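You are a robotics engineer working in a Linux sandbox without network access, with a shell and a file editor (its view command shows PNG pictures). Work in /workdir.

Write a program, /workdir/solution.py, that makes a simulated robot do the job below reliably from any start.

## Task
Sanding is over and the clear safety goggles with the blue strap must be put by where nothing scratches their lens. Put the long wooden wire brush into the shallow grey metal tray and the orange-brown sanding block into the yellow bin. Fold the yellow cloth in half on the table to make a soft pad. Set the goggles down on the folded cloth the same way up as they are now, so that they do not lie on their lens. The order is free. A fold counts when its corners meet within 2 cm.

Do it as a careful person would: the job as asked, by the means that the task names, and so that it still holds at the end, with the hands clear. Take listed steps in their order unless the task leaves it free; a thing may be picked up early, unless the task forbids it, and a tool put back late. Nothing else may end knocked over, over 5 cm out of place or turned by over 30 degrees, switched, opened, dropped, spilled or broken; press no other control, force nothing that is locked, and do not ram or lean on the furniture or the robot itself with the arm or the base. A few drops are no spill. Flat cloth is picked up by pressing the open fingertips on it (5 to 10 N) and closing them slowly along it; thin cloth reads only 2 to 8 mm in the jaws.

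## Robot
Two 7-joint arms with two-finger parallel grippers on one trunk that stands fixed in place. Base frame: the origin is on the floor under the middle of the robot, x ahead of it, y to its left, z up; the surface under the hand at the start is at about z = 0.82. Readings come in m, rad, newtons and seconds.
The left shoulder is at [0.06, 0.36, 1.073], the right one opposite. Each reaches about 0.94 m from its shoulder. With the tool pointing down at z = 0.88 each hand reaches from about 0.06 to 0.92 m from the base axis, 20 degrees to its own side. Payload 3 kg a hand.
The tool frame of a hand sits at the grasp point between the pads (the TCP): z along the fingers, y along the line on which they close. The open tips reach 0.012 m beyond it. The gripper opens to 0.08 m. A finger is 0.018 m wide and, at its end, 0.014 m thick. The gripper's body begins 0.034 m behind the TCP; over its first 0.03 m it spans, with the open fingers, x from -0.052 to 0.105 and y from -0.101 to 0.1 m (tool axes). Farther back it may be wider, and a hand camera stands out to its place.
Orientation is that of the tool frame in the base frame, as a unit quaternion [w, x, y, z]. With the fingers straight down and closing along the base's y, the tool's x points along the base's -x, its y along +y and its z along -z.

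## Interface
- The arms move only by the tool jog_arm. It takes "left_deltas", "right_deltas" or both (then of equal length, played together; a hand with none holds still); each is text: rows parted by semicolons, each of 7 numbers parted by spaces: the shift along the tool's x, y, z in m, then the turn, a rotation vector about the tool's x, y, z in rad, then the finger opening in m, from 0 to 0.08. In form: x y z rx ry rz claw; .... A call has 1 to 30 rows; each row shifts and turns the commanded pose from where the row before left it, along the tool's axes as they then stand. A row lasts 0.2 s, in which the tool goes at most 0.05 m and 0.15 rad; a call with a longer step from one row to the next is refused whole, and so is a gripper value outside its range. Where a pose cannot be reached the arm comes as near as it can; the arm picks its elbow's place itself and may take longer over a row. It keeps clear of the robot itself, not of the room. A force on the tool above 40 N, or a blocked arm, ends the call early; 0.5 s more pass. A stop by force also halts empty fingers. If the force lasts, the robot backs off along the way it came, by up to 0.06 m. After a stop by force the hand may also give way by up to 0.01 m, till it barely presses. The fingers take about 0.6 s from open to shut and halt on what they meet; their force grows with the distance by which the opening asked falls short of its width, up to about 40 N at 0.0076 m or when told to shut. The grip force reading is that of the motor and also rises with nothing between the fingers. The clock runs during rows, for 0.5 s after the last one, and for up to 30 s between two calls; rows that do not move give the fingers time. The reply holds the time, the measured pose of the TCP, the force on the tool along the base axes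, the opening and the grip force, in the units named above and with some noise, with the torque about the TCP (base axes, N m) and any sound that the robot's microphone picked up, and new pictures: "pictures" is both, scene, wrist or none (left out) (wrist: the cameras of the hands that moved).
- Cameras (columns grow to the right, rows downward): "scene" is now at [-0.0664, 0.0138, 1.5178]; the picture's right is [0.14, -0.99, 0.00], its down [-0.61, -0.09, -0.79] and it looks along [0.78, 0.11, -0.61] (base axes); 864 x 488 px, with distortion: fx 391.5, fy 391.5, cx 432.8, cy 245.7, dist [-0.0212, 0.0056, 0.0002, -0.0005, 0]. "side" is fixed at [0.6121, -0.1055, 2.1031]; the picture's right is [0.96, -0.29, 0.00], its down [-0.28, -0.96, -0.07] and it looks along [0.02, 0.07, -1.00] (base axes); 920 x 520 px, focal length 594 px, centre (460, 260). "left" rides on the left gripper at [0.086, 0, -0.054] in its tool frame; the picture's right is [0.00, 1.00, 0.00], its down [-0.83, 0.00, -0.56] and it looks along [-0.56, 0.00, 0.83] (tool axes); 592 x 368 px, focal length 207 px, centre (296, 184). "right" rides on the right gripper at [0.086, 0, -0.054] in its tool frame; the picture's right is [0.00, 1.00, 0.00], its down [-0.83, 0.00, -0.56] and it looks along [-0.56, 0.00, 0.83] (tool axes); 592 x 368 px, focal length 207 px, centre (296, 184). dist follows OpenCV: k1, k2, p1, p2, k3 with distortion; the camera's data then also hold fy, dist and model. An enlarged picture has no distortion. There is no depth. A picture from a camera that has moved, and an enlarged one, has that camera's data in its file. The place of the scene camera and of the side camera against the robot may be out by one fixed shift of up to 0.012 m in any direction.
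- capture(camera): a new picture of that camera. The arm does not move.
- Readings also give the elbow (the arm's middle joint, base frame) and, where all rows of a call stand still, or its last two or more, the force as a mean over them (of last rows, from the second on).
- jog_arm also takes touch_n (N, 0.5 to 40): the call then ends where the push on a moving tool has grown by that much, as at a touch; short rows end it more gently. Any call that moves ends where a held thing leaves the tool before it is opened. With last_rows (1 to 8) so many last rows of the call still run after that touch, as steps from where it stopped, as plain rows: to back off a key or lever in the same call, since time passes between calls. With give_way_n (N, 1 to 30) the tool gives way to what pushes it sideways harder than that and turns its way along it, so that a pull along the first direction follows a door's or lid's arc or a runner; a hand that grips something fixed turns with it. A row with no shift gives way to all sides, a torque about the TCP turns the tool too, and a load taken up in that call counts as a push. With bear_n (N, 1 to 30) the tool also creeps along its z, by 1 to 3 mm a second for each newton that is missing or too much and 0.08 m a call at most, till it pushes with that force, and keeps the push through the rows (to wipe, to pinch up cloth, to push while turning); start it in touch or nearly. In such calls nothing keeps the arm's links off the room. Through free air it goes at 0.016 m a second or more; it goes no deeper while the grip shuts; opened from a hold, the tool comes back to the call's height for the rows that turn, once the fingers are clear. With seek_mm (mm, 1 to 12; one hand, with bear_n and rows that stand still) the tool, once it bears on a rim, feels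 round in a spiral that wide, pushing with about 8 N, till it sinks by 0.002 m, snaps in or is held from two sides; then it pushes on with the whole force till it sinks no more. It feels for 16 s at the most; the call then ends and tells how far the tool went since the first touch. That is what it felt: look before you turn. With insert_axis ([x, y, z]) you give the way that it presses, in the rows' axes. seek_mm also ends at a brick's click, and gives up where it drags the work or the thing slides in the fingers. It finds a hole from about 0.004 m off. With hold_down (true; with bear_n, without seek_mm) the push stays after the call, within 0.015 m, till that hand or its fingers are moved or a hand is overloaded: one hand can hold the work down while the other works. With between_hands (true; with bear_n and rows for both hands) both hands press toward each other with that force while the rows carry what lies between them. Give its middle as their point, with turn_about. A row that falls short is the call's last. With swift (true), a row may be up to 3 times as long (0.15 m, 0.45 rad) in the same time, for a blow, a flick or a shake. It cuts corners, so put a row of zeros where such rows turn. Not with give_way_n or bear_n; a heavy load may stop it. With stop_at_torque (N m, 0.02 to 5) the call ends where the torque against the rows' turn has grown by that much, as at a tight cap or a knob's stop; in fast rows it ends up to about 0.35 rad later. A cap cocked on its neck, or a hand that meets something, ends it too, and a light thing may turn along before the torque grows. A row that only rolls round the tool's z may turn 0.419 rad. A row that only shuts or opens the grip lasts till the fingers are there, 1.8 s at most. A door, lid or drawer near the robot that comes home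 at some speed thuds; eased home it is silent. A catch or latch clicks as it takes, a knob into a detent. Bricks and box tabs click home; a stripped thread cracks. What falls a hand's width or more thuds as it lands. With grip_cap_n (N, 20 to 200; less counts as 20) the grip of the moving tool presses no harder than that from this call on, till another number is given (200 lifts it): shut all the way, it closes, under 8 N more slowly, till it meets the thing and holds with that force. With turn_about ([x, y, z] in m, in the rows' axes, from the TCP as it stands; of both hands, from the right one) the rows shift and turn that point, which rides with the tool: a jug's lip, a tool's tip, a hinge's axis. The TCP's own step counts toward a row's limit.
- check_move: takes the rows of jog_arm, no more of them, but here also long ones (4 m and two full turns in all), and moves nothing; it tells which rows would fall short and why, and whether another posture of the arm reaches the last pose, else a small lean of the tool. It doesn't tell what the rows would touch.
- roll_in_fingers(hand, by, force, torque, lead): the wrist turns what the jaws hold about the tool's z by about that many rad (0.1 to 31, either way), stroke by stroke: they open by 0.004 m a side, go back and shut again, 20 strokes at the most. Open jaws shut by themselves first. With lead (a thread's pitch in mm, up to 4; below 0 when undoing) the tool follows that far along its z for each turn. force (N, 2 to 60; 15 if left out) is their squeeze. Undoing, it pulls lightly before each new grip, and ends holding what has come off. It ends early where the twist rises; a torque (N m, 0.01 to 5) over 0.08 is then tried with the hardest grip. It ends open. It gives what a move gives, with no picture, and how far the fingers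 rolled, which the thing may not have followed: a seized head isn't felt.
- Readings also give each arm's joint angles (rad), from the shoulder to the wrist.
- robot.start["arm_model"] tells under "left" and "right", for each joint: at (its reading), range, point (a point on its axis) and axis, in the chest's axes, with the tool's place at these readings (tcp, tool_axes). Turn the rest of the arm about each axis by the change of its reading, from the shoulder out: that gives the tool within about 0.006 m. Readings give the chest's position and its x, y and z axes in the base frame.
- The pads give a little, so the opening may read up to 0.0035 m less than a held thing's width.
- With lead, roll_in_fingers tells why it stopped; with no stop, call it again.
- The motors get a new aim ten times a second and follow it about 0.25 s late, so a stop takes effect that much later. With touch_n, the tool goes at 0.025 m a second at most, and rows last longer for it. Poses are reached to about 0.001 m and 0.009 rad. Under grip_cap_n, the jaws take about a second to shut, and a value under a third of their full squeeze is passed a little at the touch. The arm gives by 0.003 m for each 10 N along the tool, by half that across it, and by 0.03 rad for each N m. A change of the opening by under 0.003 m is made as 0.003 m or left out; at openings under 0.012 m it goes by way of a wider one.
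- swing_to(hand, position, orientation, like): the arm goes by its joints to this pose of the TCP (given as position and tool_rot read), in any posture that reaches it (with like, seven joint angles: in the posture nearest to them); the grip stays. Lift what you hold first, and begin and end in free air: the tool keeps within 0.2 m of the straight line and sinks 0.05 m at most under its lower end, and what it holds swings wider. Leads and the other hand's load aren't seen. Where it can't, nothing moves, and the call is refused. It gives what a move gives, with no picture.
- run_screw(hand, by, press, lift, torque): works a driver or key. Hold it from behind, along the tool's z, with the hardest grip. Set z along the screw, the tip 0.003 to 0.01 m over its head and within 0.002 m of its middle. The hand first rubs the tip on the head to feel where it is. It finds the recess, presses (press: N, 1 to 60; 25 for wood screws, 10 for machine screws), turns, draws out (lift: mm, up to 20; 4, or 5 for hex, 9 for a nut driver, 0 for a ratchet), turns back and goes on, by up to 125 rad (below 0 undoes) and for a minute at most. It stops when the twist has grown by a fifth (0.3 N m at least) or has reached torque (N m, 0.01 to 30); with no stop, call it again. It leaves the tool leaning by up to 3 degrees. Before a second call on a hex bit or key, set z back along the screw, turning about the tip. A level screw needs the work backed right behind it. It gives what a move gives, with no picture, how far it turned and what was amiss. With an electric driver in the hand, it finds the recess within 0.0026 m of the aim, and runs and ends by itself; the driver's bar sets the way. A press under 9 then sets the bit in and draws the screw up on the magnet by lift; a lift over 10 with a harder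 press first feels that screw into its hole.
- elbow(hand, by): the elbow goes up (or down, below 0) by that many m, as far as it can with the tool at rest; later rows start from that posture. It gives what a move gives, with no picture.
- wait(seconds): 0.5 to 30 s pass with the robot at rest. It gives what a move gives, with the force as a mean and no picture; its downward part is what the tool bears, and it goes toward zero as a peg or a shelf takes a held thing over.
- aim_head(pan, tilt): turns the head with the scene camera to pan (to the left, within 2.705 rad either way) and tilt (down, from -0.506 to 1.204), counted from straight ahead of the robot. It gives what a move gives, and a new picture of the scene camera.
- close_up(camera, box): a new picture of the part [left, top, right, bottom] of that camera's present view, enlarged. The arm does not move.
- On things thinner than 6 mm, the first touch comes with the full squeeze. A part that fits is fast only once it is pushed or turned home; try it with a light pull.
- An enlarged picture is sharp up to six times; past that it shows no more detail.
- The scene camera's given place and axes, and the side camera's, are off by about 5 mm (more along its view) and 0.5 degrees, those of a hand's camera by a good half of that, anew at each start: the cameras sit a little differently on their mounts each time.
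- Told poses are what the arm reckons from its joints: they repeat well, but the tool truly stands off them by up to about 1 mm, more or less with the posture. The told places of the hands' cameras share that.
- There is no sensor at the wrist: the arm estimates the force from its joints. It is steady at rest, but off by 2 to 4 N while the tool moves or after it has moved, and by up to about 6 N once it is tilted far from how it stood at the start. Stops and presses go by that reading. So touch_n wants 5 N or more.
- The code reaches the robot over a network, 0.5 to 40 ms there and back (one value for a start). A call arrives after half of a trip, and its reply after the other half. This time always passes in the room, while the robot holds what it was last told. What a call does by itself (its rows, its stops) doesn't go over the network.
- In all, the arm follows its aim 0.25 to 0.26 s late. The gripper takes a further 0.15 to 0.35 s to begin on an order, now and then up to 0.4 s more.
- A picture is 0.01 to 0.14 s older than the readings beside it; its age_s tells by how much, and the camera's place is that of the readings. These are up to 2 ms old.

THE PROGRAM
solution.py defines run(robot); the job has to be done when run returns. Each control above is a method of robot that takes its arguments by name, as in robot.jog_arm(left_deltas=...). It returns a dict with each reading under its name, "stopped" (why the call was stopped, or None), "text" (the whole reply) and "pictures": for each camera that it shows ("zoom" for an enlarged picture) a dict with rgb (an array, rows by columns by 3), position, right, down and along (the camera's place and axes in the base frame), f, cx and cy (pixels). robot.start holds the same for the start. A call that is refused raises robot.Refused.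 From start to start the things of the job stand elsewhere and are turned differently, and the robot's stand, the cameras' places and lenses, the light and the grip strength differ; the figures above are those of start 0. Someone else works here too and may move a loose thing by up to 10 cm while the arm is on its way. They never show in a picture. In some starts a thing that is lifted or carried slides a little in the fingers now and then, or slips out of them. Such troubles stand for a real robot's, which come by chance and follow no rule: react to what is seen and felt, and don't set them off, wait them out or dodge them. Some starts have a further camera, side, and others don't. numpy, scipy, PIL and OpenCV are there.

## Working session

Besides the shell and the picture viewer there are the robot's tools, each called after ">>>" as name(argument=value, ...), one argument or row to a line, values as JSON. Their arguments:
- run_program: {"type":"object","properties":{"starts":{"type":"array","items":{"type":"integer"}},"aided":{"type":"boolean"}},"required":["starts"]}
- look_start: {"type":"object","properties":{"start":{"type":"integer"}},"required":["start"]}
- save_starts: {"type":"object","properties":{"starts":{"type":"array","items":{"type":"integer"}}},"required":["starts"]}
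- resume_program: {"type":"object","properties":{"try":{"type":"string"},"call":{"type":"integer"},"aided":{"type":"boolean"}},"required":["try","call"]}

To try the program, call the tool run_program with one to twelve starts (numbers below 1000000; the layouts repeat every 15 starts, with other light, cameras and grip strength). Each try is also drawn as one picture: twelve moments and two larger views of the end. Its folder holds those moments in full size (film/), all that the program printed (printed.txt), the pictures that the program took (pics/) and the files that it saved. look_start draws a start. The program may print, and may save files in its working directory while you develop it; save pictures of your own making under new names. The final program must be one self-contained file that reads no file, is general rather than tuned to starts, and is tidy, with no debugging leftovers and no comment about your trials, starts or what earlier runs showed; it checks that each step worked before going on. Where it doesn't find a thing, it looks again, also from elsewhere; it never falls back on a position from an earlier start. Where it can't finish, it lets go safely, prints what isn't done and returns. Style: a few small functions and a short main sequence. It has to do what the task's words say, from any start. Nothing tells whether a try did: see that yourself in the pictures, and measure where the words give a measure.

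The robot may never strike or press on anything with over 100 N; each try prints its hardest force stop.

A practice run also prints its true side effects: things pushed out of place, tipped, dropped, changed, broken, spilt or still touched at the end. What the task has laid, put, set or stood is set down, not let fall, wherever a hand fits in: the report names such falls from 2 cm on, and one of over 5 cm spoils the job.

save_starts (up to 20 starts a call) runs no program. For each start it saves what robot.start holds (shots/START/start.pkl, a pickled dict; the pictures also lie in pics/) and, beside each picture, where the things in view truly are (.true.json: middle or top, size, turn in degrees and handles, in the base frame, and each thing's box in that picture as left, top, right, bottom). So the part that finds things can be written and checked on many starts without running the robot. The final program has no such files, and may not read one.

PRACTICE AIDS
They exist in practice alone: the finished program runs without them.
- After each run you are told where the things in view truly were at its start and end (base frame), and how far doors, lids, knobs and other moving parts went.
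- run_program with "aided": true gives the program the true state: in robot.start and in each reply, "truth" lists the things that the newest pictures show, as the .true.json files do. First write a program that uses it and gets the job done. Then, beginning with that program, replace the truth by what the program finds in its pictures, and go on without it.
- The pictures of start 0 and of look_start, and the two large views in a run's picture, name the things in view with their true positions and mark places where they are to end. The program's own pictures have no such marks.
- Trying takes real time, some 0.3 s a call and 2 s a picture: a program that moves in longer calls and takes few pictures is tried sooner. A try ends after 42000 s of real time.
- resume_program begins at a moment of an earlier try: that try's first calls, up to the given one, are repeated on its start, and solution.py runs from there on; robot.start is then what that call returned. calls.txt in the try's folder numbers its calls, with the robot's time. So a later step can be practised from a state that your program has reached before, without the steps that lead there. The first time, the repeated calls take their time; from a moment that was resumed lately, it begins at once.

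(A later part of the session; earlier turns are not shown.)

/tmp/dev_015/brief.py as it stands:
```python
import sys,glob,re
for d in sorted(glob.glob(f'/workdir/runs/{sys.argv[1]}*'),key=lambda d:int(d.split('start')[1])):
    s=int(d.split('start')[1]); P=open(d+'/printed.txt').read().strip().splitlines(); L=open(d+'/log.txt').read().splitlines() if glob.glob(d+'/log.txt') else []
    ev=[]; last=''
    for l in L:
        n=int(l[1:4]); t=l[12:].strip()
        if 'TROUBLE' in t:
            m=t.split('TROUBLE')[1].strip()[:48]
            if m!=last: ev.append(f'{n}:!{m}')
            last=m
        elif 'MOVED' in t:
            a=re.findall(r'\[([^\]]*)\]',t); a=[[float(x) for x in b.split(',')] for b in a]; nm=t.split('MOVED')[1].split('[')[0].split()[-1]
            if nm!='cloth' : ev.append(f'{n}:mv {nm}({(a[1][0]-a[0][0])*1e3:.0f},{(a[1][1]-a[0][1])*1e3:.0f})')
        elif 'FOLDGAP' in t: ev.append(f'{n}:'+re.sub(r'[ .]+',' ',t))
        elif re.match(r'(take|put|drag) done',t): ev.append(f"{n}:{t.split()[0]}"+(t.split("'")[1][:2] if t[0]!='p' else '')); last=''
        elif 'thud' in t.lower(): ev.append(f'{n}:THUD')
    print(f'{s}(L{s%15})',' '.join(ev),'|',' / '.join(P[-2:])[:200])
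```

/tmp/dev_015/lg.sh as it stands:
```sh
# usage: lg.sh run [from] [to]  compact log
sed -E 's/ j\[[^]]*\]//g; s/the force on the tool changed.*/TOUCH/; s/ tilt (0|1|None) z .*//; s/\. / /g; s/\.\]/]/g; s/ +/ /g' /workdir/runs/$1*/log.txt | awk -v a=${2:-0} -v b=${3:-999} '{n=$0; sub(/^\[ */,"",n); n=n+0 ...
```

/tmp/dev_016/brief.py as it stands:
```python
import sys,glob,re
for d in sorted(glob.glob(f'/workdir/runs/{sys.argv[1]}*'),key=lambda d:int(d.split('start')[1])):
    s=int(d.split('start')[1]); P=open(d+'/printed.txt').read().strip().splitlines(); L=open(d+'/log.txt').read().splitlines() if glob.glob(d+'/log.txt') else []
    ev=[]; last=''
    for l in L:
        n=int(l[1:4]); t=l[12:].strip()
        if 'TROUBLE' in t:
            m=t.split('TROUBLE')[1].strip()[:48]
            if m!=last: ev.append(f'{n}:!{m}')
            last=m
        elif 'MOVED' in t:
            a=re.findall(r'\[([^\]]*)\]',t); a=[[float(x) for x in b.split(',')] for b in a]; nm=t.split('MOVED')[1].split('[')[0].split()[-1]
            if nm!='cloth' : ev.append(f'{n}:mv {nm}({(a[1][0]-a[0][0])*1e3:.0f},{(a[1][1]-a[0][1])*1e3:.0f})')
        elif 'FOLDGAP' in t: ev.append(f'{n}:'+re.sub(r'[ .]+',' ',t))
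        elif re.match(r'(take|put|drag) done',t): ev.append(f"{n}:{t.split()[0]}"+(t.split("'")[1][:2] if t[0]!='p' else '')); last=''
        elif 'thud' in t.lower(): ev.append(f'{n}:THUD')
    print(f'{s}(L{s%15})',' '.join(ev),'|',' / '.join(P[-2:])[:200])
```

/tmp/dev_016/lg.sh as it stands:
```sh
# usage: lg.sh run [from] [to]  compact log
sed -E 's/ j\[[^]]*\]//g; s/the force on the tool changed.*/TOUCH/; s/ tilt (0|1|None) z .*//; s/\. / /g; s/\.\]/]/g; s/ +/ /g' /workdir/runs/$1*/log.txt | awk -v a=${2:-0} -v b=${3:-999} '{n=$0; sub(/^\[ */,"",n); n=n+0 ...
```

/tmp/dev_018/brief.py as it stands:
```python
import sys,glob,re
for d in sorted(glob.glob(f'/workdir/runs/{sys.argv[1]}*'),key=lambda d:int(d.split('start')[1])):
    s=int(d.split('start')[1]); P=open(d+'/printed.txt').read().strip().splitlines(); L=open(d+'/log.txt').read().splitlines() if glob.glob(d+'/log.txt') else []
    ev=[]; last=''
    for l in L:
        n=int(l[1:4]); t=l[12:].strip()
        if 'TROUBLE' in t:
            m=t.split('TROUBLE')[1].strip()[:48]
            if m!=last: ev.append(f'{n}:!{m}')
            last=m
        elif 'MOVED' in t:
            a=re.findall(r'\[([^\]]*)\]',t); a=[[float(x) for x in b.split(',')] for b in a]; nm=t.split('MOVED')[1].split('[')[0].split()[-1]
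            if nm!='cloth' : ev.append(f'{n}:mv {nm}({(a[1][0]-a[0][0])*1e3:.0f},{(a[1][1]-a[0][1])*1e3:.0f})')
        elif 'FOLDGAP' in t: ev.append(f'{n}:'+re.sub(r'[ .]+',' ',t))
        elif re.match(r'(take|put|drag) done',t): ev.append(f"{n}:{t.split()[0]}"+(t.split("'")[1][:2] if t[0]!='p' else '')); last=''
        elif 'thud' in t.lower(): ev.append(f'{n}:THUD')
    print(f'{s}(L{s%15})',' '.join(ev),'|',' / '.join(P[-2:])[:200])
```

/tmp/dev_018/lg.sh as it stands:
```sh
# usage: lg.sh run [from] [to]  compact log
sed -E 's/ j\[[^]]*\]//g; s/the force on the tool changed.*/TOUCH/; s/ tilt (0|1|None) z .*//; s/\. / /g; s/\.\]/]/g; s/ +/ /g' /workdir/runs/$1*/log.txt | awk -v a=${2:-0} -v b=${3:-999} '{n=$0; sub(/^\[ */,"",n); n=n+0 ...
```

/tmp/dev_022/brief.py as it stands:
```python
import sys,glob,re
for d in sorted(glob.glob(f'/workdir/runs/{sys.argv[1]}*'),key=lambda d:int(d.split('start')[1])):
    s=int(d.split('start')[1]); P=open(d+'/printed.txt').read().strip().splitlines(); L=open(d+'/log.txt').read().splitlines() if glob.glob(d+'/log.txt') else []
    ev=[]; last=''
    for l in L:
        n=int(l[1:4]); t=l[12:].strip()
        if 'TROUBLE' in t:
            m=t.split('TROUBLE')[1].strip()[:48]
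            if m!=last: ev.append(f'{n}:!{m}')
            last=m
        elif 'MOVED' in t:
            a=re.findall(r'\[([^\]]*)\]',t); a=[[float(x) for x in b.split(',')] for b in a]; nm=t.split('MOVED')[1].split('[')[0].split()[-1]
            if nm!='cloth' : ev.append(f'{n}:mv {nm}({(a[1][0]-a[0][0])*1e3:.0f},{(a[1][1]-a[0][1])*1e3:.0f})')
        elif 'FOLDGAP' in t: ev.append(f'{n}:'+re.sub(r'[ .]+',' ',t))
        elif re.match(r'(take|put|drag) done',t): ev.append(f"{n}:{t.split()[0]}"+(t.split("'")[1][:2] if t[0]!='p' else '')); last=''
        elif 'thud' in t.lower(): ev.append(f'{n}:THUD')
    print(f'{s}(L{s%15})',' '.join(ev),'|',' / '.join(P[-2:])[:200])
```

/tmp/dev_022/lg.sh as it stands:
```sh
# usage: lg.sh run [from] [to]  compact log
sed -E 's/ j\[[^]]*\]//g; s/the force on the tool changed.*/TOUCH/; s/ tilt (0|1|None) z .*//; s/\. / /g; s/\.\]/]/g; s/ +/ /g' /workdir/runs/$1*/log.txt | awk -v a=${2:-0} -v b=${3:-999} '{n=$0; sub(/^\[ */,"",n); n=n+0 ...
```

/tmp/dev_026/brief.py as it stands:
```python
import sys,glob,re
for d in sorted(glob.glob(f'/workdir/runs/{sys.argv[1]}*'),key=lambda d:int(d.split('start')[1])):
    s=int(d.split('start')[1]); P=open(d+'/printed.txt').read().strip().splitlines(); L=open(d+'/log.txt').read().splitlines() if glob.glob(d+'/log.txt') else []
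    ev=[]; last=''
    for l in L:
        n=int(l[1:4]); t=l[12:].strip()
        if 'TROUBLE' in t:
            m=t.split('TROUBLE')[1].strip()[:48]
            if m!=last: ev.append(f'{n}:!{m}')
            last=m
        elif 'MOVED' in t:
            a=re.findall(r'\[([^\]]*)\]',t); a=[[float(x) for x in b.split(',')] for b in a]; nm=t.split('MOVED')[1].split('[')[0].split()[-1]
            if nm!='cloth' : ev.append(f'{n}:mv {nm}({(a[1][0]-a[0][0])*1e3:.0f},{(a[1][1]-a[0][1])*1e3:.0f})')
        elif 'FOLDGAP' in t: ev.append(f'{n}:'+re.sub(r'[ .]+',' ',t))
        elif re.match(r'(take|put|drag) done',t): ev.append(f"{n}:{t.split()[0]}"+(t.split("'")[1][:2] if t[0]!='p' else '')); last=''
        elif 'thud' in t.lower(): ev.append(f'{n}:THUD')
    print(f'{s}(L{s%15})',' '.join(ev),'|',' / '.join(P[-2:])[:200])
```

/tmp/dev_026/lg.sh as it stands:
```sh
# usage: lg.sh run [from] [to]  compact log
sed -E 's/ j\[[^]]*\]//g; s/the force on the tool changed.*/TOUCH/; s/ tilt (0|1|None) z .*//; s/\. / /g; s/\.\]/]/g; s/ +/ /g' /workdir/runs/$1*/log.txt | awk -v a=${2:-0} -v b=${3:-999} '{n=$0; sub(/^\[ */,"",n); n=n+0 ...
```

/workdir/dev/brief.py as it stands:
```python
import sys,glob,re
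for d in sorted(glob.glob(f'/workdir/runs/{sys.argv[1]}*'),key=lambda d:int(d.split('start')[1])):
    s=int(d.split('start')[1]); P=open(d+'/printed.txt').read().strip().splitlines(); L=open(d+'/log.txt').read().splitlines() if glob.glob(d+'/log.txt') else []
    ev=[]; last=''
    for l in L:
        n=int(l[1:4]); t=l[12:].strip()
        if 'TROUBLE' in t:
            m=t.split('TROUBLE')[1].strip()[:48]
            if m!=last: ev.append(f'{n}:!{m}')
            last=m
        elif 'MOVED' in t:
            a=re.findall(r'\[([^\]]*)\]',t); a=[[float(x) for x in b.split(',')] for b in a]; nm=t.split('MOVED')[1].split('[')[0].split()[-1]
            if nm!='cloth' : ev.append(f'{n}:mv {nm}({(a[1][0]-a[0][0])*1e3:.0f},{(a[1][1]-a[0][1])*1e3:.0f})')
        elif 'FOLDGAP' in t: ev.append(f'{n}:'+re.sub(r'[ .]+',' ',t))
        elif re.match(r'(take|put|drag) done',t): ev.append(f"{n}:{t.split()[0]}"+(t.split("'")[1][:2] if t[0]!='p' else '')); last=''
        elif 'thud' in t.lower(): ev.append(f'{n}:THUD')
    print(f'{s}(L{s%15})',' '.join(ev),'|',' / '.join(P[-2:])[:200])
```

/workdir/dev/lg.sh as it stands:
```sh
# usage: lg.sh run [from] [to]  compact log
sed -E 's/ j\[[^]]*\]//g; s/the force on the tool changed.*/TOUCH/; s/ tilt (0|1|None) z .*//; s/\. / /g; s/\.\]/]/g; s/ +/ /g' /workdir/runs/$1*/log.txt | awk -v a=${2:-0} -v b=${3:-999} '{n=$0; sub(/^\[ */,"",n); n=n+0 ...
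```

```bash
cd /workdir; ls; python3 dev/brief.py 032 | head -120
```

```text
dev
pics
runs
shots
solution.py
start0
15(L0) 13:takebl 19:put 27:takebl 28:!it slipped out of the jaws 41:takebl 49:put 57:takebr 58:!it slipped out of the jaws 73:takebr 74:THUD 74:!it slipped out of the jaws 93:mv brush(10,14) 93:takebr 99:put 108:mv brush(1,12) 108:takebr 116:put 139:FOLDGAP 1 true [4 3 3 4 ] 146:takego 154:put | All done. / calls 160 t 354.4 cpu 58
30(L0) 11:takebl 17:put 25:takebl 34:put 40:mv brush(47,-44) 42:!the hand met something on its way down to the br 53:takebr 54:!it slipped out of the jaws 67:takebr 68:!it slipped out of the jaws 83:takebr 84:!it slipped out of the jaws 97:takebr 105:put 127:FOLDGAP 6 true [4 4 4 4 ] 134:takego 142:put | All done. / calls 149 t 324.3 cpu 55
32(L2) 10:takebl 18:put 26:takebr 27:!it slipped out of the jaws 40:takebr 48:put 85:FOLDGAP 18 true [5 2 2 5 ] 92:takego 93:!it slipped out of the jaws 106:takego 114:put | All done. / calls 120 t 261.3 cpu 50
69(L9) 16:takebl 24:put 30:mv brush(-26,86) 32:!the jaws missed the brush 44:takebr 45:!it slipped out of the jaws 58:mv brush(-2,-12) 58:takebr 59:!it slipped out of the jaws 72:!cannot see the tray 84:!the pinch was uneven 116:!it could not be pinched 117:!the cloth is not folded 127:takebr 134:put 144:takebr 149:mv tray(-2,-12) 152:put 164:takebr 172:put 212:FOLDGAP 13 true [4 4 4 4 ] 219:takego 227:put | All done. / calls 231 t 530.2 cpu 122
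216(L6) 10:takebl 18:put 26:takebr 33:put 55:FOLDGAP 8 true [6 5 5 6 ] 62:takego 70:put | All done. / calls 76 t 166.9 cpu 37
221(L11) 11:takebl 17:put 25:takebl 32:put 40:takebr 47:put 69:FOLDGAP 8 true [4 4 4 4 ] 76:takego 84:put | All done. / calls 90 t 206.4 cpu 42
223(L13) 11:mv block(-92,-25) 12:dragbl 19:takebl 28:put 34:mv brush(-69,26) 36:takebr 37:!it slipped out of the jaws 52:takebr 53:!it slipped out of the jaws 71:takebr 79:put 101:FOLDGAP 5 true [4 5 5 4 ] 108:takego 109:!it slipped out of the jaws 122:takego 130:put | All done. / calls 136 t 316.2 cpu 62
224(L14) 10:takebl 18:put 26:takebr 33:put 55:FOLDGAP 7 true [5 4 4 5 ] 62:takego 70:put | All done. / calls 76 t 165.6 cpu 36
225(L0) 13:takebl 14:!it slipped out of the jaws 27:takebl 35:put 43:takebr 51:put 77:FOLDGAP 6 true [5 4 4 5 ] 84:takego 92:put | All done. / calls 98 t 218.1 cpu 42
226(L1) 10:takebl 17:put 25:takebr 32:put 55:FOLDGAP 3 true [4 5 5 4 ] 62:takego 70:put | All done. / calls 76 t 167.9 cpu 37
```

```bash
cd /workdir; wc -l dev/p*.py; cat dev/p7_cloth.py
```

```text
  106 dev/p1_shapes.py
  151 dev/p2_see.py
  186 dev/p3_move.py
  129 dev/p4_plan.py
  148 dev/p5_bench.py
  248 dev/p6_job.py
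  126 dev/p7_cloth.py
   24 dev/p8_main.py
   15 dev/pinches.py
 1133 total


# ---------------------------------------------------------------- folding

# The pinched middle line's way as (forward, up, tilt): held up so that both halves hang, then laid down
# as it is drawn away, with the fingertips tilted back so that the cloth trails behind them.
LAY_DOWN = np.array([(-0.11, 0.145, 0), (-0.09, 0.125, 0.5), (-0.03, 0.104, 0.6), (0.03, 0.064, 0.5),
                     (0.075, 0.03, 0.25), (0.09, 0.024, 0)])
PINCH, PINCHED, TRAIL = 0.06, (0.0012, 0.0068), 0.11


def cloth_corners(view, place, side):
    """The far and the near corner on one side of the cloth."""
    corner, size = place[:2] - 0.22, (440, 440)
    yellow = np.uint8(view.from_above(view.likeness("yellow"), corner, size, TABLE + 0.001) > 0.4)
    around = view.outline(CLOTH, place, corner, size, TABLE, 0.001, 0.03)
    points = corner + 0.001 * np.argwhere(cv2.morphologyEx(yellow, cv2.MORPH_OPEN, np.ones((3, 3))) & around)[:, ::-1]
    if not len(points):
        raise Trouble("the cloth is not seen from above")
    ways = turned([(1, side, 0), (-1, side, 0)], wrapped(place[2], np.pi / 2))[:, :2]
    return points[np.argmax(points @ ways.T, axis=0)]


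def pinch_poses(middles, inset):
    """Poses for pinching a little inside the middles of the two side edges, with the cameras outward."""
    across = (middles["left"] - middles["right"]) / np.linalg.norm(middles["left"] - middles["right"])
    yaw = np.arctan2(across[1], across[0]) - np.pi / 2
    return {hand: np.r_[middles[hand] - side * inset[hand] * across, TABLE + 0.001, yaw - side * np.pi / 2, 0, 0]
            for hand, side in SIDE.items()}


def along(poses, way):
    """Both hands' paths for a way of (forward, up, tilt) points."""
    yaw = poses["left"][3] + np.pi / 2
    return {hand: pose + [(ahead * np.cos(yaw), ahead * np.sin(yaw), up, 0, -SIDE[hand] * tilt, 0)
                          for ahead, up, tilt in way] for hand, pose in poses.items()}


def plan_fold(bench, middles):
    """The pinching poses and the way to lay the cloth down that keep the hands off its neighbours."""
    maps, points = bench.maps([0.008]), hand_points(PINCH)
    options = combos((0, 0.015, 0.03, 0.045), (0, 0.015, 0.03), (0, -0.03, 0.03, -0.06, -0.09), (0, 0.5, 1))
    for left, right, shift, less_tilt in options[np.argsort(abs(options) @ [4, 4, 1, 0.1], kind="stable")]:
        poses = pinch_poses(middles, {"left": 0.025 + left, "right": 0.025 + right})
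        lay_down = LAY_DOWN * [1, 1, 1 - less_tilt] + [shift, 0, 0]
        paths = along(poses, [(0, 0.013, 0), *lay_down[1:]])
        if left + right < 0.05 and all(rises(hand, paths[hand], points, maps).max() < 0.003 for hand in HANDS):
            return poses, lay_down
    raise Trouble("something stands too near the cloth")


def hover_over_cloth(bench):
    """Hovers over both side edges of the cloth and gives their middles."""
    place = bench.places["cloth"]
    rough = {hand: placed([0, 0.13 * SIDE[hand], 0], [*place[:2], wrapped(place[2], np.pi / 2)])[:2] for hand in HANDS}
    hover = {hand: pose + HOVER * 1.2 for hand, pose in pinch_poses(rough, dict.fromkeys(HANDS, 0.025)).items()}
    bench.arms.claw.update(dict.fromkeys(HANDS, PINCH))
    bench.arms.travel(hover)
    corners = {hand: cloth_corners(bench.view(hand), place, SIDE[hand]) for hand in HANDS}
    if any(np.linalg.norm(corners[hand].mean(0) - rough[hand]) > 0.026 for hand in HANDS):
        raise Trouble("the cloth is not where it was")
    return {hand: corners[hand].mean(0) for hand in HANDS}


def stroke(arms, start, end):
    """Slides the fingers of both hands along the cloth while they press on it. A slight roll paces the rows."""
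    openings = np.linspace(start, end, 11)[1:]
    rows = [[0, 0, 0, 0, 0, 0.003 * (-1) ** row, opening] for row, opening in enumerate(openings)]
    arms.jog(dict.fromkeys(HANDS, rows + [[0] * 6 + [end]]), bear_n=8, grip_cap_n=200)
    arms.claw.update(dict.fromkeys(HANDS, end))


def cloth_ahead(bench, hand):
    """How much farther the cloth reaches before these jaws than behind them."""
    pose, corners = bench.arms.pose(hand), cloth_corners(bench.view(hand), bench.places["cloth"], SIDE[hand])
    return SIDE[hand] * np.sum((corners - pose[:2]) @ axes_of(pose)[:2, 1])


def pinch(bench, poses):
    """Pinches the middle line. After a poor pinch, it smooths the cloth out again."""
    arms = bench.arms
    arms.go(along(poses, [(0, 0.15, 0), (0, 0.09, 0)]))
    arms.move(along(poses, [(0, 0.016, 0)]), 0.005, touch_n=8)
    if any(arms.pose(hand)[2] > TABLE + 0.021 for hand in HANDS):
        raise Trouble("a hand met something on its way down to the cloth")
    arms.jog(dict.fromkeys(HANDS, [[0] * 6 + [PINCH]] * 5), bear_n=8)
    stroke(arms, PINCH, 0)
    if not all(PINCHED[0] < arms.width(hand) < PINCHED[1] and abs(cloth_ahead(bench, hand)) < 0.016 for hand in HANDS):
        stroke(arms, 0, PINCH)
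        raise Trouble("the pinch was uneven")


def lay_double(bench, poses, lay_down):
    """Lifts the pinched cloth and lays it down, anew if it buckles. The pad's size tells how its corners meet."""
    arms = bench.arms
    for _ in range(4):
        arms.go(along(poses, [lay_down[0] * [0, 1, 0], lay_down[0]]), 0.015)
        arms.jog(dict.fromkeys(HANDS, [[0] * 7] * 2))
        arms.go(along(poses, lay_down[1:]), 0.012)
        buckle = TRAIL + max(cloth_ahead(bench, hand) for hand in HANDS)
        if buckle < 0.01:
            break
    arms.grip(dict.fromkeys(HANDS, 0.05))
    arms.go(along(poses, [(lay_down[-1, 0], 0.16, 0)]), 0.03)
    left, right = (cloth_corners(bench.view(hand), bench.places["cloth"], SIDE[hand]) for hand in HANDS)
    widths = np.linalg.norm([left[0] - left[1], right[0] - right[1]], axis=1)
    lengths, across = np.linalg.norm(left - right, axis=1), (left - right).sum(0)
    bench.fold_gap = max(buckle, 2 * (widths.max() - 0.13), lengths.max() - 0.26)
    bench.places["pad"] = np.r_[(left + right).mean(0) / 2, np.arctan2(-across[0], across[1])]
    del bench.places["cloth"]


def fold(bench):
    """Folds the cloth with both hands, unless that has been done."""
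    for _ in range(3):
        if bench.fold_gap is None:
            try:
                bench.survey(["cloth"])
                poses, lay_down = plan_fold(bench, hover_over_cloth(bench))
                pinch(bench, poses)
                lay_double(bench, poses, lay_down)
            except Trouble as trouble:
                print(f"cloth: {trouble}")
                let_go(bench)
    if bench.fold_gap is None or bench.fold_gap > 0.02:
        raise Trouble("it could not be pinched" if bench.fold_gap is None else "its corners do not meet")
```

```bash
cd /workdir; ls runs | tail -15; cat runs/032_start69/printed.txt; sh dev/lg.sh 032_start69 70 130
```

```text
031_start19
031_start21
031_start23
031_start26
031_start29
032_start15
032_start216
032_start221
032_start223
032_start224
032_start225
032_start226
032_start30
032_start32
032_start69
brush: the jaws missed the brush
brush: it slipped out of the jaws
brush: it slipped out of the jaws
cloth: the pinch was uneven
cloth: the pinch was uneven
cloth: the pinch was uneven
All done.
calls 231 t 530.2 cpu 122
[ 70 190.0] lx10 441 240 1220 ypr -0 -9 -0 w79.7 F[-1, -2, -1] | rx10 461 -270 1222 ypr 0 -10 0 w80.0 F[0, 0, 0] 
[ 71 190.0] view left
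[ 72 190.0] view right
[ 72 190.0] fit block 0.43 [ 802 -306] 177 err [ 6 -5] 4 tilt 8 z [0.824, 0.868]
[ 72 190.0] fit BLOCK0 0.40 [ 802 -305] 150 err [ 6 -4] -23 tilt 8 z [0.824, 0.868]
[ 72 190.0] fit BLOCK1 0.46 [ 803 -305] 170 err [ 7 -4] -3 tilt 8 z [0.824, 0.868]
[ 72 190.0] fit cloth 0.99 [494 85] -2 err [-5 3] -2
[ 72 190.0] fit cloth 0.88 [492 72] -1 err [ -7 -10] -1
[ 72 190.0] fit goggles 0.88 [577 337] 167 err [-5 -0] -1
[ 72 190.0] fit goggles 0.53 [585 304] 116 err [ 3 -33] -52
[ 72 190.0] fit bin 0.93 [ 787 -272] -7 err [-9 14] 0
[ 72 190.0] fit bin 0.87 [ 786 -283] -6 err [-10 3] 1
[ 72 190.0] fit brush 0.48 [ 590 -133] -60 err [ -3 -22] -0 tilt 85 z [0.853, 0.884]
[ 72 190.0] fit brush 0.41 [ 598 -111] -62 err [5 0] -2 tilt 85 z [0.853, 0.884]
[ 72 190.0] fit BRUSH0 0.72 [ 597 -139] -60 err [ 4 -28] 0 tilt 85 z [0.853, 0.884]
[ 72 190.0] fit BRUSH0 0.56 [ 599 -111] -61 err [6 0] -1 tilt 85 z [0.853, 0.884]
[ 72 190.0] fit tray 0.41 [ 570 -241] -90 err [-1 9] 0
[ 72 190.0] fit tray 0.42 [ 569 -250] -90 err [-2 -1] 0
[ 72 190.0] fit tray 0.41 [ 570 -241] -90 err [-1 9] 0
[ 72 190.0] fit tray 0.42 [ 569 -251] -90 err [-2 -1] 0
[ 72 190.0] put_away TROUBLE cannot see the tray
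[ 72 190.0] let_go done []
[ 73 190.0] view left
[ 74 190.0] view right
[ 74 190.0] fit block 0.43 [ 804 -306] 174 err [ 8 -5] 1 tilt 8 z [0.824, 0.868]
[ 74 190.0] fit BLOCK0 0.41 [ 803 -305] 152 err [ 7 -4] -21 tilt 8 z [0.824, 0.868]
[ 74 190.0] fit BLOCK1 0.46 [ 804 -305] 171 err [ 8 -4] -2 tilt 8 z [0.824, 0.868]
[ 74 190.0] fit goggles 0.87 [577 337] 167 err [-5 -0] -1
[ 74 190.0] fit goggles 0.57 [574 312] 167 err [ -8 -25] -1
[ 74 190.0] fit bin 0.93 [ 787 -273] -7 err [-9 13] 0
[ 74 190.0] fit bin 0.87 [ 785 -284] -6 err [-11 2] 1
[ 74 190.0] fit tray 0.44 [ 570 -241] -90 err [-1 9] 0
[ 74 190.0] fit tray 0.41 [ 570 -252] -90 err [-1 -2] 0
[ 74 190.0] fit brush 0.50 [ 590 -133] -59 err [ -3 -22] 1 tilt 85 z [0.853, 0.884]
[ 74 190.0] fit brush 0.39 [ 598 -112] -61 err [ 5 -1] -1 tilt 85 z [0.853, 0.884]
[ 74 190.0] fit BRUSH0 0.74 [ 595 -138] -60 err [ 2 -27] 0 tilt 85 z [0.853, 0.884]
[ 74 190.0] fit BRUSH0 0.53 [ 600 -109] -60 err [7 2] 0 tilt 85 z [0.853, 0.884]
[ 74 190.0] fit cloth 0.99 [495 85] -1 err [-4 3] -1
[ 74 190.0] fit cloth 0.88 [492 72] -1 err [ -7 -10] -1
[ 75 207.5] lx14 498 190 977 ypr -91 0 0 w59.7 F[-1, 0, -1] | rx14 492 -19 978 ypr 89 -0 0 w60.0 F[0, 0, 1] 
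[ 76 207.5] view left
[ 76 207.5] corners [[635.0, 206.0], [375.0, 215.0]] err [[-1.0, 0.0], [2.0, 2.0]]
[ 77 207.5] view right
[ 77 207.5] corners [[633.0, -76.0], [376.0, -46.0]] err [[1.0, -21.0], [7.0, 2.0]]
[ 78 209.0] lx4 505 186 911 ypr -90 0 -0 w59.7 F[0, -1, -1] | rx4 504 -6 911 ypr 90 -0 -0 w60.0 F[0, -1, 1] 
[ 79 212.7] lx16 504 185 837 ypr -90 0 0 w59.7 F[-1, -1, 0] | rx16 504 -6 836 ypr 90 -0 -0 w60.0 F[-2, 1, 1] {'touch_n': 8} 
[ 80 214.2] lx5 505 185 834 ypr -90 0 0 w59.7 F[-2, 1, 8] | rx5 505 -6 833 ypr 90 0 0 w60.2 F[-4, 0, 10] {'bear_n': 8} 
[ 81 216.9] lx11 505 185 834 ypr -90 -0 0 w5.3 F[-2, -1, 8] | rx11 504 -6 833 ypr 90 -0 -0 w5.0 F[-3, 0, 8] {'bear_n': 8, 'grip_cap_n': 200} 
[ 82 216.9] view left
[ 82 216.9] corners [[610.0, 209.0], [403.0, 214.0]] err [[-1.0, 1.0], [-0.0, 1.0]]
[ 83 216.9] view right
[ 83 216.9] corners [[547.0, -51.0], [412.0, -49.0]] err [[-65.0, 2.0], [15.0, -2.0]]
[ 84 219.8] lx11 505 185 834 ypr -90 -0 0 w59.4 F[0, -1, 8] | rx11 505 -6 833 ypr 90 0 0 w59.5 F[0, 1, 7] {'bear_n': 8, 'grip_cap_n': 200} 
[ 84 219.8] pinch TROUBLE the pinch was uneven
[ 85 221.7] lx7 504 186 961 ypr -90 -0 0 w60.2 F[-1, -1, -2] 
[ 86 223.6] rx7 504 -7 959 ypr 90 0 0 w60.3 F[0, -1, 0] 
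[ 86 223.6] let_go done []
[ 87 227.3] lx16 438 240 1220 ypr 0 -10 -0 w60.2 F[-1, -1, -2] | rx16 461 -270 1220 ypr 0 -10 -0 w60.3 F[0, 0, -2] 
[ 88 227.3] view left
[ 89 227.3] view right
[ 89 227.3] fit block 0.43 [ 802 -306] 175 err [ 6 -5] 2 tilt 8 z [0.824, 0.868]
[ 89 227.3] fit BLOCK0 0.37 [ 805 -308] -160 err [ 9 -7] 27 tilt 8 z [0.824, 0.868]
[ 89 227.3] fit BLOCK1 0.46 [ 803 -308] -180 err [ 7 -7] 7 tilt 8 z [0.824, 0.868]
[ 89 227.3] fit goggles 0.90 [576 337] 169 err [-6 0] 1
[ 89 227.3] fit goggles 0.53 [585 304] 119 err [ 3 -33] -49
[ 89 227.3] fit bin 0.92 [ 787 -271] -7 err [-9 15] 0
[ 89 227.3] fit bin 0.86 [ 785 -284] -6 err [-11 2] 1
[ 89 227.3] fit tray 0.39 [ 571 -240] -90 err [-0 10] 0
[ 89 227.3] fit tray 0.42 [ 570 -252] -90 err [-1 -2] 0
[ 89 227.3] fit brush 0.43 [ 591 -131] -54 err [ -1 -21] -1 tilt 85 z [0.853, 0.884]
[ 89 227.3] fit brush 0.39 [ 599 -111] -54 err [ 7 -1] -1 tilt 85 z [0.853, 0.884]
[ 89 227.3] fit BRUSH0 0.73 [ 597 -136] -52 err [ 5 -26] 1 tilt 85 z [0.853, 0.884]
[ 89 227.3] fit BRUSH0 0.55 [ 603 -112] -53 err [11 -2] 0 tilt 85 z [0.853, 0.884]
[ 89 227.3] fit cloth 0.98 [496 86] -2 err [-5 4] -2
[ 89 227.3] fit cloth 0.88 [493 70] -1 err [ -8 -12] -1
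[ 90 235.3] lx15 500 192 977 ypr -92 -0 -0 w60.2 F[0, -1, -1] | rx15 493 -19 977 ypr 88 0 0 w60.3 F[-1, 0, 0] 
[ 91 235.3] view left
[ 91 235.3] corners [[636.0, 205.0], [378.0, 214.0]] err [[-1.0, 0.0], [2.0, 2.0]]
[ 92 235.3] view right
[ 92 235.3] corners [[633.0, -76.0], [378.0, -45.0]] err [[0.0, -22.0], [6.0, 2.0]]
[ 93 236.8] lx4 507 185 911 ypr -90 -0 0 w60.2 F[-2, 1, 1] | rx4 506 -5 911 ypr 90 -0 -0 w60.3 F[-1, 0, 0] 
[ 94 240.5] lx16 507 185 838 ypr -90 0 0 w60.2 F[-1, 0, -2] | rx16 506 -5 836 ypr 90 -0 -0 w60.3 F[0, 0, -1] {'touch_n': 8} 
[ 95 242.6] lx5 508 185 834 ypr -90 0 -0 w60.3 F[-1, 0, 7] | rx5 506 -4 833 ypr 90 0 0 w59.5 F[0, -1, 9] {'bear_n': 8} 
[ 96 245.3] lx11 508 185 834 ypr -90 0 -0 w4.5 F[-2, -1, 8] | rx11 506 -4 833 ypr 90 0 -0 w5.4 F[-2, 0, 6] {'bear_n': 8, 'grip_cap_n': 200} 
[ 97 245.3] view left
[ 97 245.3] corners [[610.0, 208.0], [405.0, 215.0]] err [[-2.0, 1.0], [1.0, 2.0]]
[ 98 245.3] view right
[ 98 245.3] corners [[544.0, -50.0], [414.0, -50.0]] err [[-66.0, 4.0], [15.0, -3.0]]
[ 99 248.1] lx11 508 185 834 ypr -90 0 0 w58.9 F[1, -1, 8] | rx11 507 -4 833 ypr 90 0 0 w58.6 F[1, -1, 8] {'bear_n': 8, 'grip_cap_n': 200} 
[ 99 248.1] pinch TROUBLE the pinch was uneven
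[100 250.0] lx7 508 185 960 ypr -90 0 0 w60.3 F[0, -1, 0] 
[101 252.0] rx7 505 -5 958 ypr 90 -0 -0 w59.8 F[0, -1, -1] 
[101 252.0] let_go done []
[102 255.7] lx16 440 238 1220 ypr 0 -10 0 w60.3 F[-1, -1, -1] | rx16 460 -270 1221 ypr -0 -10 0 w59.8 F[0, -1, 2] 
[103 255.7] view left
[104 255.7] view right
[104 255.7] fit block 0.42 [ 801 -306] 177 err [ 5 -5] 4 tilt 8 z [0.824, 0.868]
[104 255.7] fit BLOCK0 0.41 [ 802 -304] 150 err [ 6 -3] -23 tilt 8 z [0.824, 0.868]
[104 255.7] fit BLOCK1 0.46 [ 803 -305] 173 err [ 7 -4] -0 tilt 8 z [0.824, 0.868]
[104 255.7] fit goggles 0.89 [577 337] 167 err [-5 -0] -1
[104 255.7] fit goggles 0.53 [585 305] 119 err [ 3 -32] -49
[104 255.7] fit bin 0.92 [ 787 -272] -7 err [-9 14] 0
[104 255.7] fit bin 0.86 [ 785 -283] -5 err [-11 3] 2
[104 255.7] fit tray 0.39 [ 570 -240] -90 err [-1 10] 0
[104 255.7] fit tray 0.41 [ 570 -252] -90 err [-1 -2] 0
[104 255.7] fit brush 0.47 [ 593 -132] -54 err [ 1 -22] -2 tilt 85 z [0.853, 0.884]
[104 255.7] fit BRUSH0 0.78 [ 597 -138] -52 err [ 5 -28] 0 tilt 85 z [0.853, 0.884]
[104 255.7] fit BRUSH0 0.46 [ 597 -105] -52 err [5 5] -0 tilt 85 z [0.853, 0.884]
[104 255.7] fit cloth 0.98 [499 86] -1 err [-4 4] -1
[104 255.7] fit cloth 0.89 [496 70] -1 err [ -7 -12] -1
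[105 263.6] lx14 500 190 977 ypr -92 0 0 w60.3 F[-1, 0, -2] | rx14 496 -19 976 ypr 89 0 -0 w59.8 F[0, 0, -1] 
[106 263.6] view left
[106 263.6] corners [[638.0, 206.0], [381.0, 215.0]] err [[-1.0, 1.0], [2.0, 2.0]]
[107 263.6] view right
[107 263.6] corners [[631.0, -76.0], [383.0, -47.0]] err [[-5.0, -23.0], [9.0, -0.0]]
[108 265.0] lx4 510 186 911 ypr -90 0 0 w60.3 F[-1, 0, 1] | rx4 507 -7 912 ypr 90 -0 -0 w59.8 F[0, 0, 0] 
[109 268.7] lx16 508 185 838 ypr -90 -0 0 w60.3 F[-1, -1, 0] | rx16 507 -7 836 ypr 90 -0 -0 w59.8 F[0, -1, 0] {'touch_n': 8} 
[110 270.2] lx5 508 185 834 ypr -90 0 0 w60.3 F[-2, 1, 10] | rx5 508 -6 833 ypr 90 0 0 w60.0 F[-1, -2, 7] {'bear_n': 8} 
[111 273.0] lx11 509 185 834 ypr -90 0 0 w5.8 F[0, 0, 6] | rx11 508 -6 833 ypr 90 -0 0 w5.8 F[0, 0, 8] {'bear_n': 8, 'grip_cap_n': 200} 
[112 273.0] view left
[112 273.0] corners [[612.0, 208.0], [407.0, 215.0]] err [[-1.0, 1.0], [1.0, 2.0]]
[113 273.0] view right
[113 273.0] corners [[535.0, -49.0], [417.0, -49.0]] err [[-76.0, 5.0], [14.0, -2.0]]
[114 275.8] lx11 509 185 834 ypr -90 0 0 w59.0 F[0, -1, 7] | rx11 508 -6 833 ypr 90 -0 -0 w58.9 F[1, 0, 8] {'bear_n': 8, 'grip_cap_n': 200} 
[114 275.8] pinch TROUBLE the pinch was uneven
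[115 277.7] lx7 509 186 961 ypr -90 0 0 w59.7 F[0, 0, -1] 
[116 279.6] rx7 508 -6 959 ypr 90 0 0 w59.8 F[-2, -1, 0] 
[116 279.6] let_go done []
[116 279.6] fold TROUBLE it could not be pinched
[117 281.6] rx7 508 -6 1090 ypr 90 -0 -0 w59.8 F[0, 0, 0] 
[117 281.6] let_go done []
[117 281.6] put_away TROUBLE the cloth is not folded
[117 281.6] let_go done []
[118 285.3] lx16 441 239 1220 ypr -0 -9 0 w59.7 F[-1, -1, -1] | rx16 460 -270 1221 ypr -0 -10 0 w59.8 F[1, 0, 0] 
[119 285.3] view left
[120 285.3] view right
[120 285.3] fit block 0.42 [ 801 -305] 174 err [ 5 -4] 1 tilt 8 z [0.824, 0.868]
[120 285.3] fit BLOCK0 0.41 [ 803 -305] 151 err [ 7 -4] -22 tilt 8 z [0.824, 0.868]
[120 285.3] fit BLOCK1 0.46 [ 803 -304] 170 err [ 7 -3] -3 tilt 8 z [0.824, 0.868]
[120 285.3] fit cloth 0.97 [499 86] -1 err [-6 4] -1
[120 285.3] fit cloth 0.90 [496 70] -1 err [ -9 -12] -1
[120 285.3] fit goggles 0.90 [577 337] 167 err [-5 -0] -1
[120 285.3] fit goggles 0.53 [585 305] 119 err [ 3 -32] -49
[120 285.3] fit tray 0.37 [ 569 -240] -90 err [-2 10] 0
[120 285.3] fit tray 0.41 [ 570 -250] -90 err [-1 -1] 0
[120 285.3] fit brush 0.49 [ 594 -134] -53 err [ 2 -25] -2 tilt 85 z [0.853, 0.884]
[120 285.3] fit BRUSH0 0.81 [ 597 -139] -50 err [ 5 -30] 1 tilt 85 z [0.853, 0.884]
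[120 285.3] fit BRUSH0 0.49 [ 602 -112] -51 err [10 -3] -0 tilt 85 z [0.853, 0.884]
[120 285.3] fit bin 0.92 [ 785 -272] -6 err [-11 14] 1
[120 285.3] fit bin 0.87 [ 784 -284] -7 err [-12 2] 0
[120 285.3] put_away done ['block']
[120 285.3] plan_taking cost 7.4 left s-80 557 -70 845 ypr -60 0 0 r0.569 1.2s
[121 294.3] rx10 440 -620 1200 ypr 35 0 -0 w59.8 F[-1, -1, -1] 
[122 297.3] lx12 558 -70 976 ypr -60 -0 -0 w59.7 F[-2, 1, -2] 
[123 297.3] view left
[123 297.3] fit cloth 0.46 [501 86] -1 err [-4 4] -1
[123 297.3] fit tray 0.44 [ 572 -248] -90 err [1 2] 0
[123 297.3] fit brush 0.47 [ 595 -134] -53 err [ 3 -25] -2 tilt 85 z [0.853, 0.884]
[123 297.3] fit BRUSH0 0.77 [ 593 -136] -50 err [ 1 -27] 1 tilt 85 z [0.853, 0.884]
[124 299.6] lx4 542 -75 976 ypr -50 0 -8 w79.7 F[-1, 0, 1] 
[125 304.9] lx24 542 -75 864 ypr -50 0 -8 w79.7 F[0, -1, 0] {'touch_n': 8} 
[126 307.6] lx11 541 -76 846 ypr -50 -0 -8 w79.7 F[1, 0, 1] {'touch_n': 5} 
[127 309.5] lx2 541 -75 847 ypr -50 -1 -8 w13.8 F[0, 1, 3] {'grip_cap_n': 200} 
[127 309.5] take done ['brush']
[127 309.5] plan_putting cost 1.2 left s-80 569 -174 850 ypr -90 0 0 r0.649 0.0s
[128 312.7] lx13 569 -174 981 ypr -90 0 -0 w13.8 F[-1, -1, -1] 
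[129 312.7] view left HELD brush at [-59 13 -22] yaw 1 tilt 91
[129 312.7] fit bin 0.82 [ 799 -284] -7 err [3 2] -0
[129 312.7] fit tray 0.58 [ 572 -249] -90 err [1 1] 0
[129 312.7] plan_putting cost 1.2 left s-80 572 -169 850 ypr -90 0 0 r0.648 0.0s
[130 315.5] lx7 572 -170 982 ypr -90 0 0 w13.8 F[-2, -2, -1] 
```

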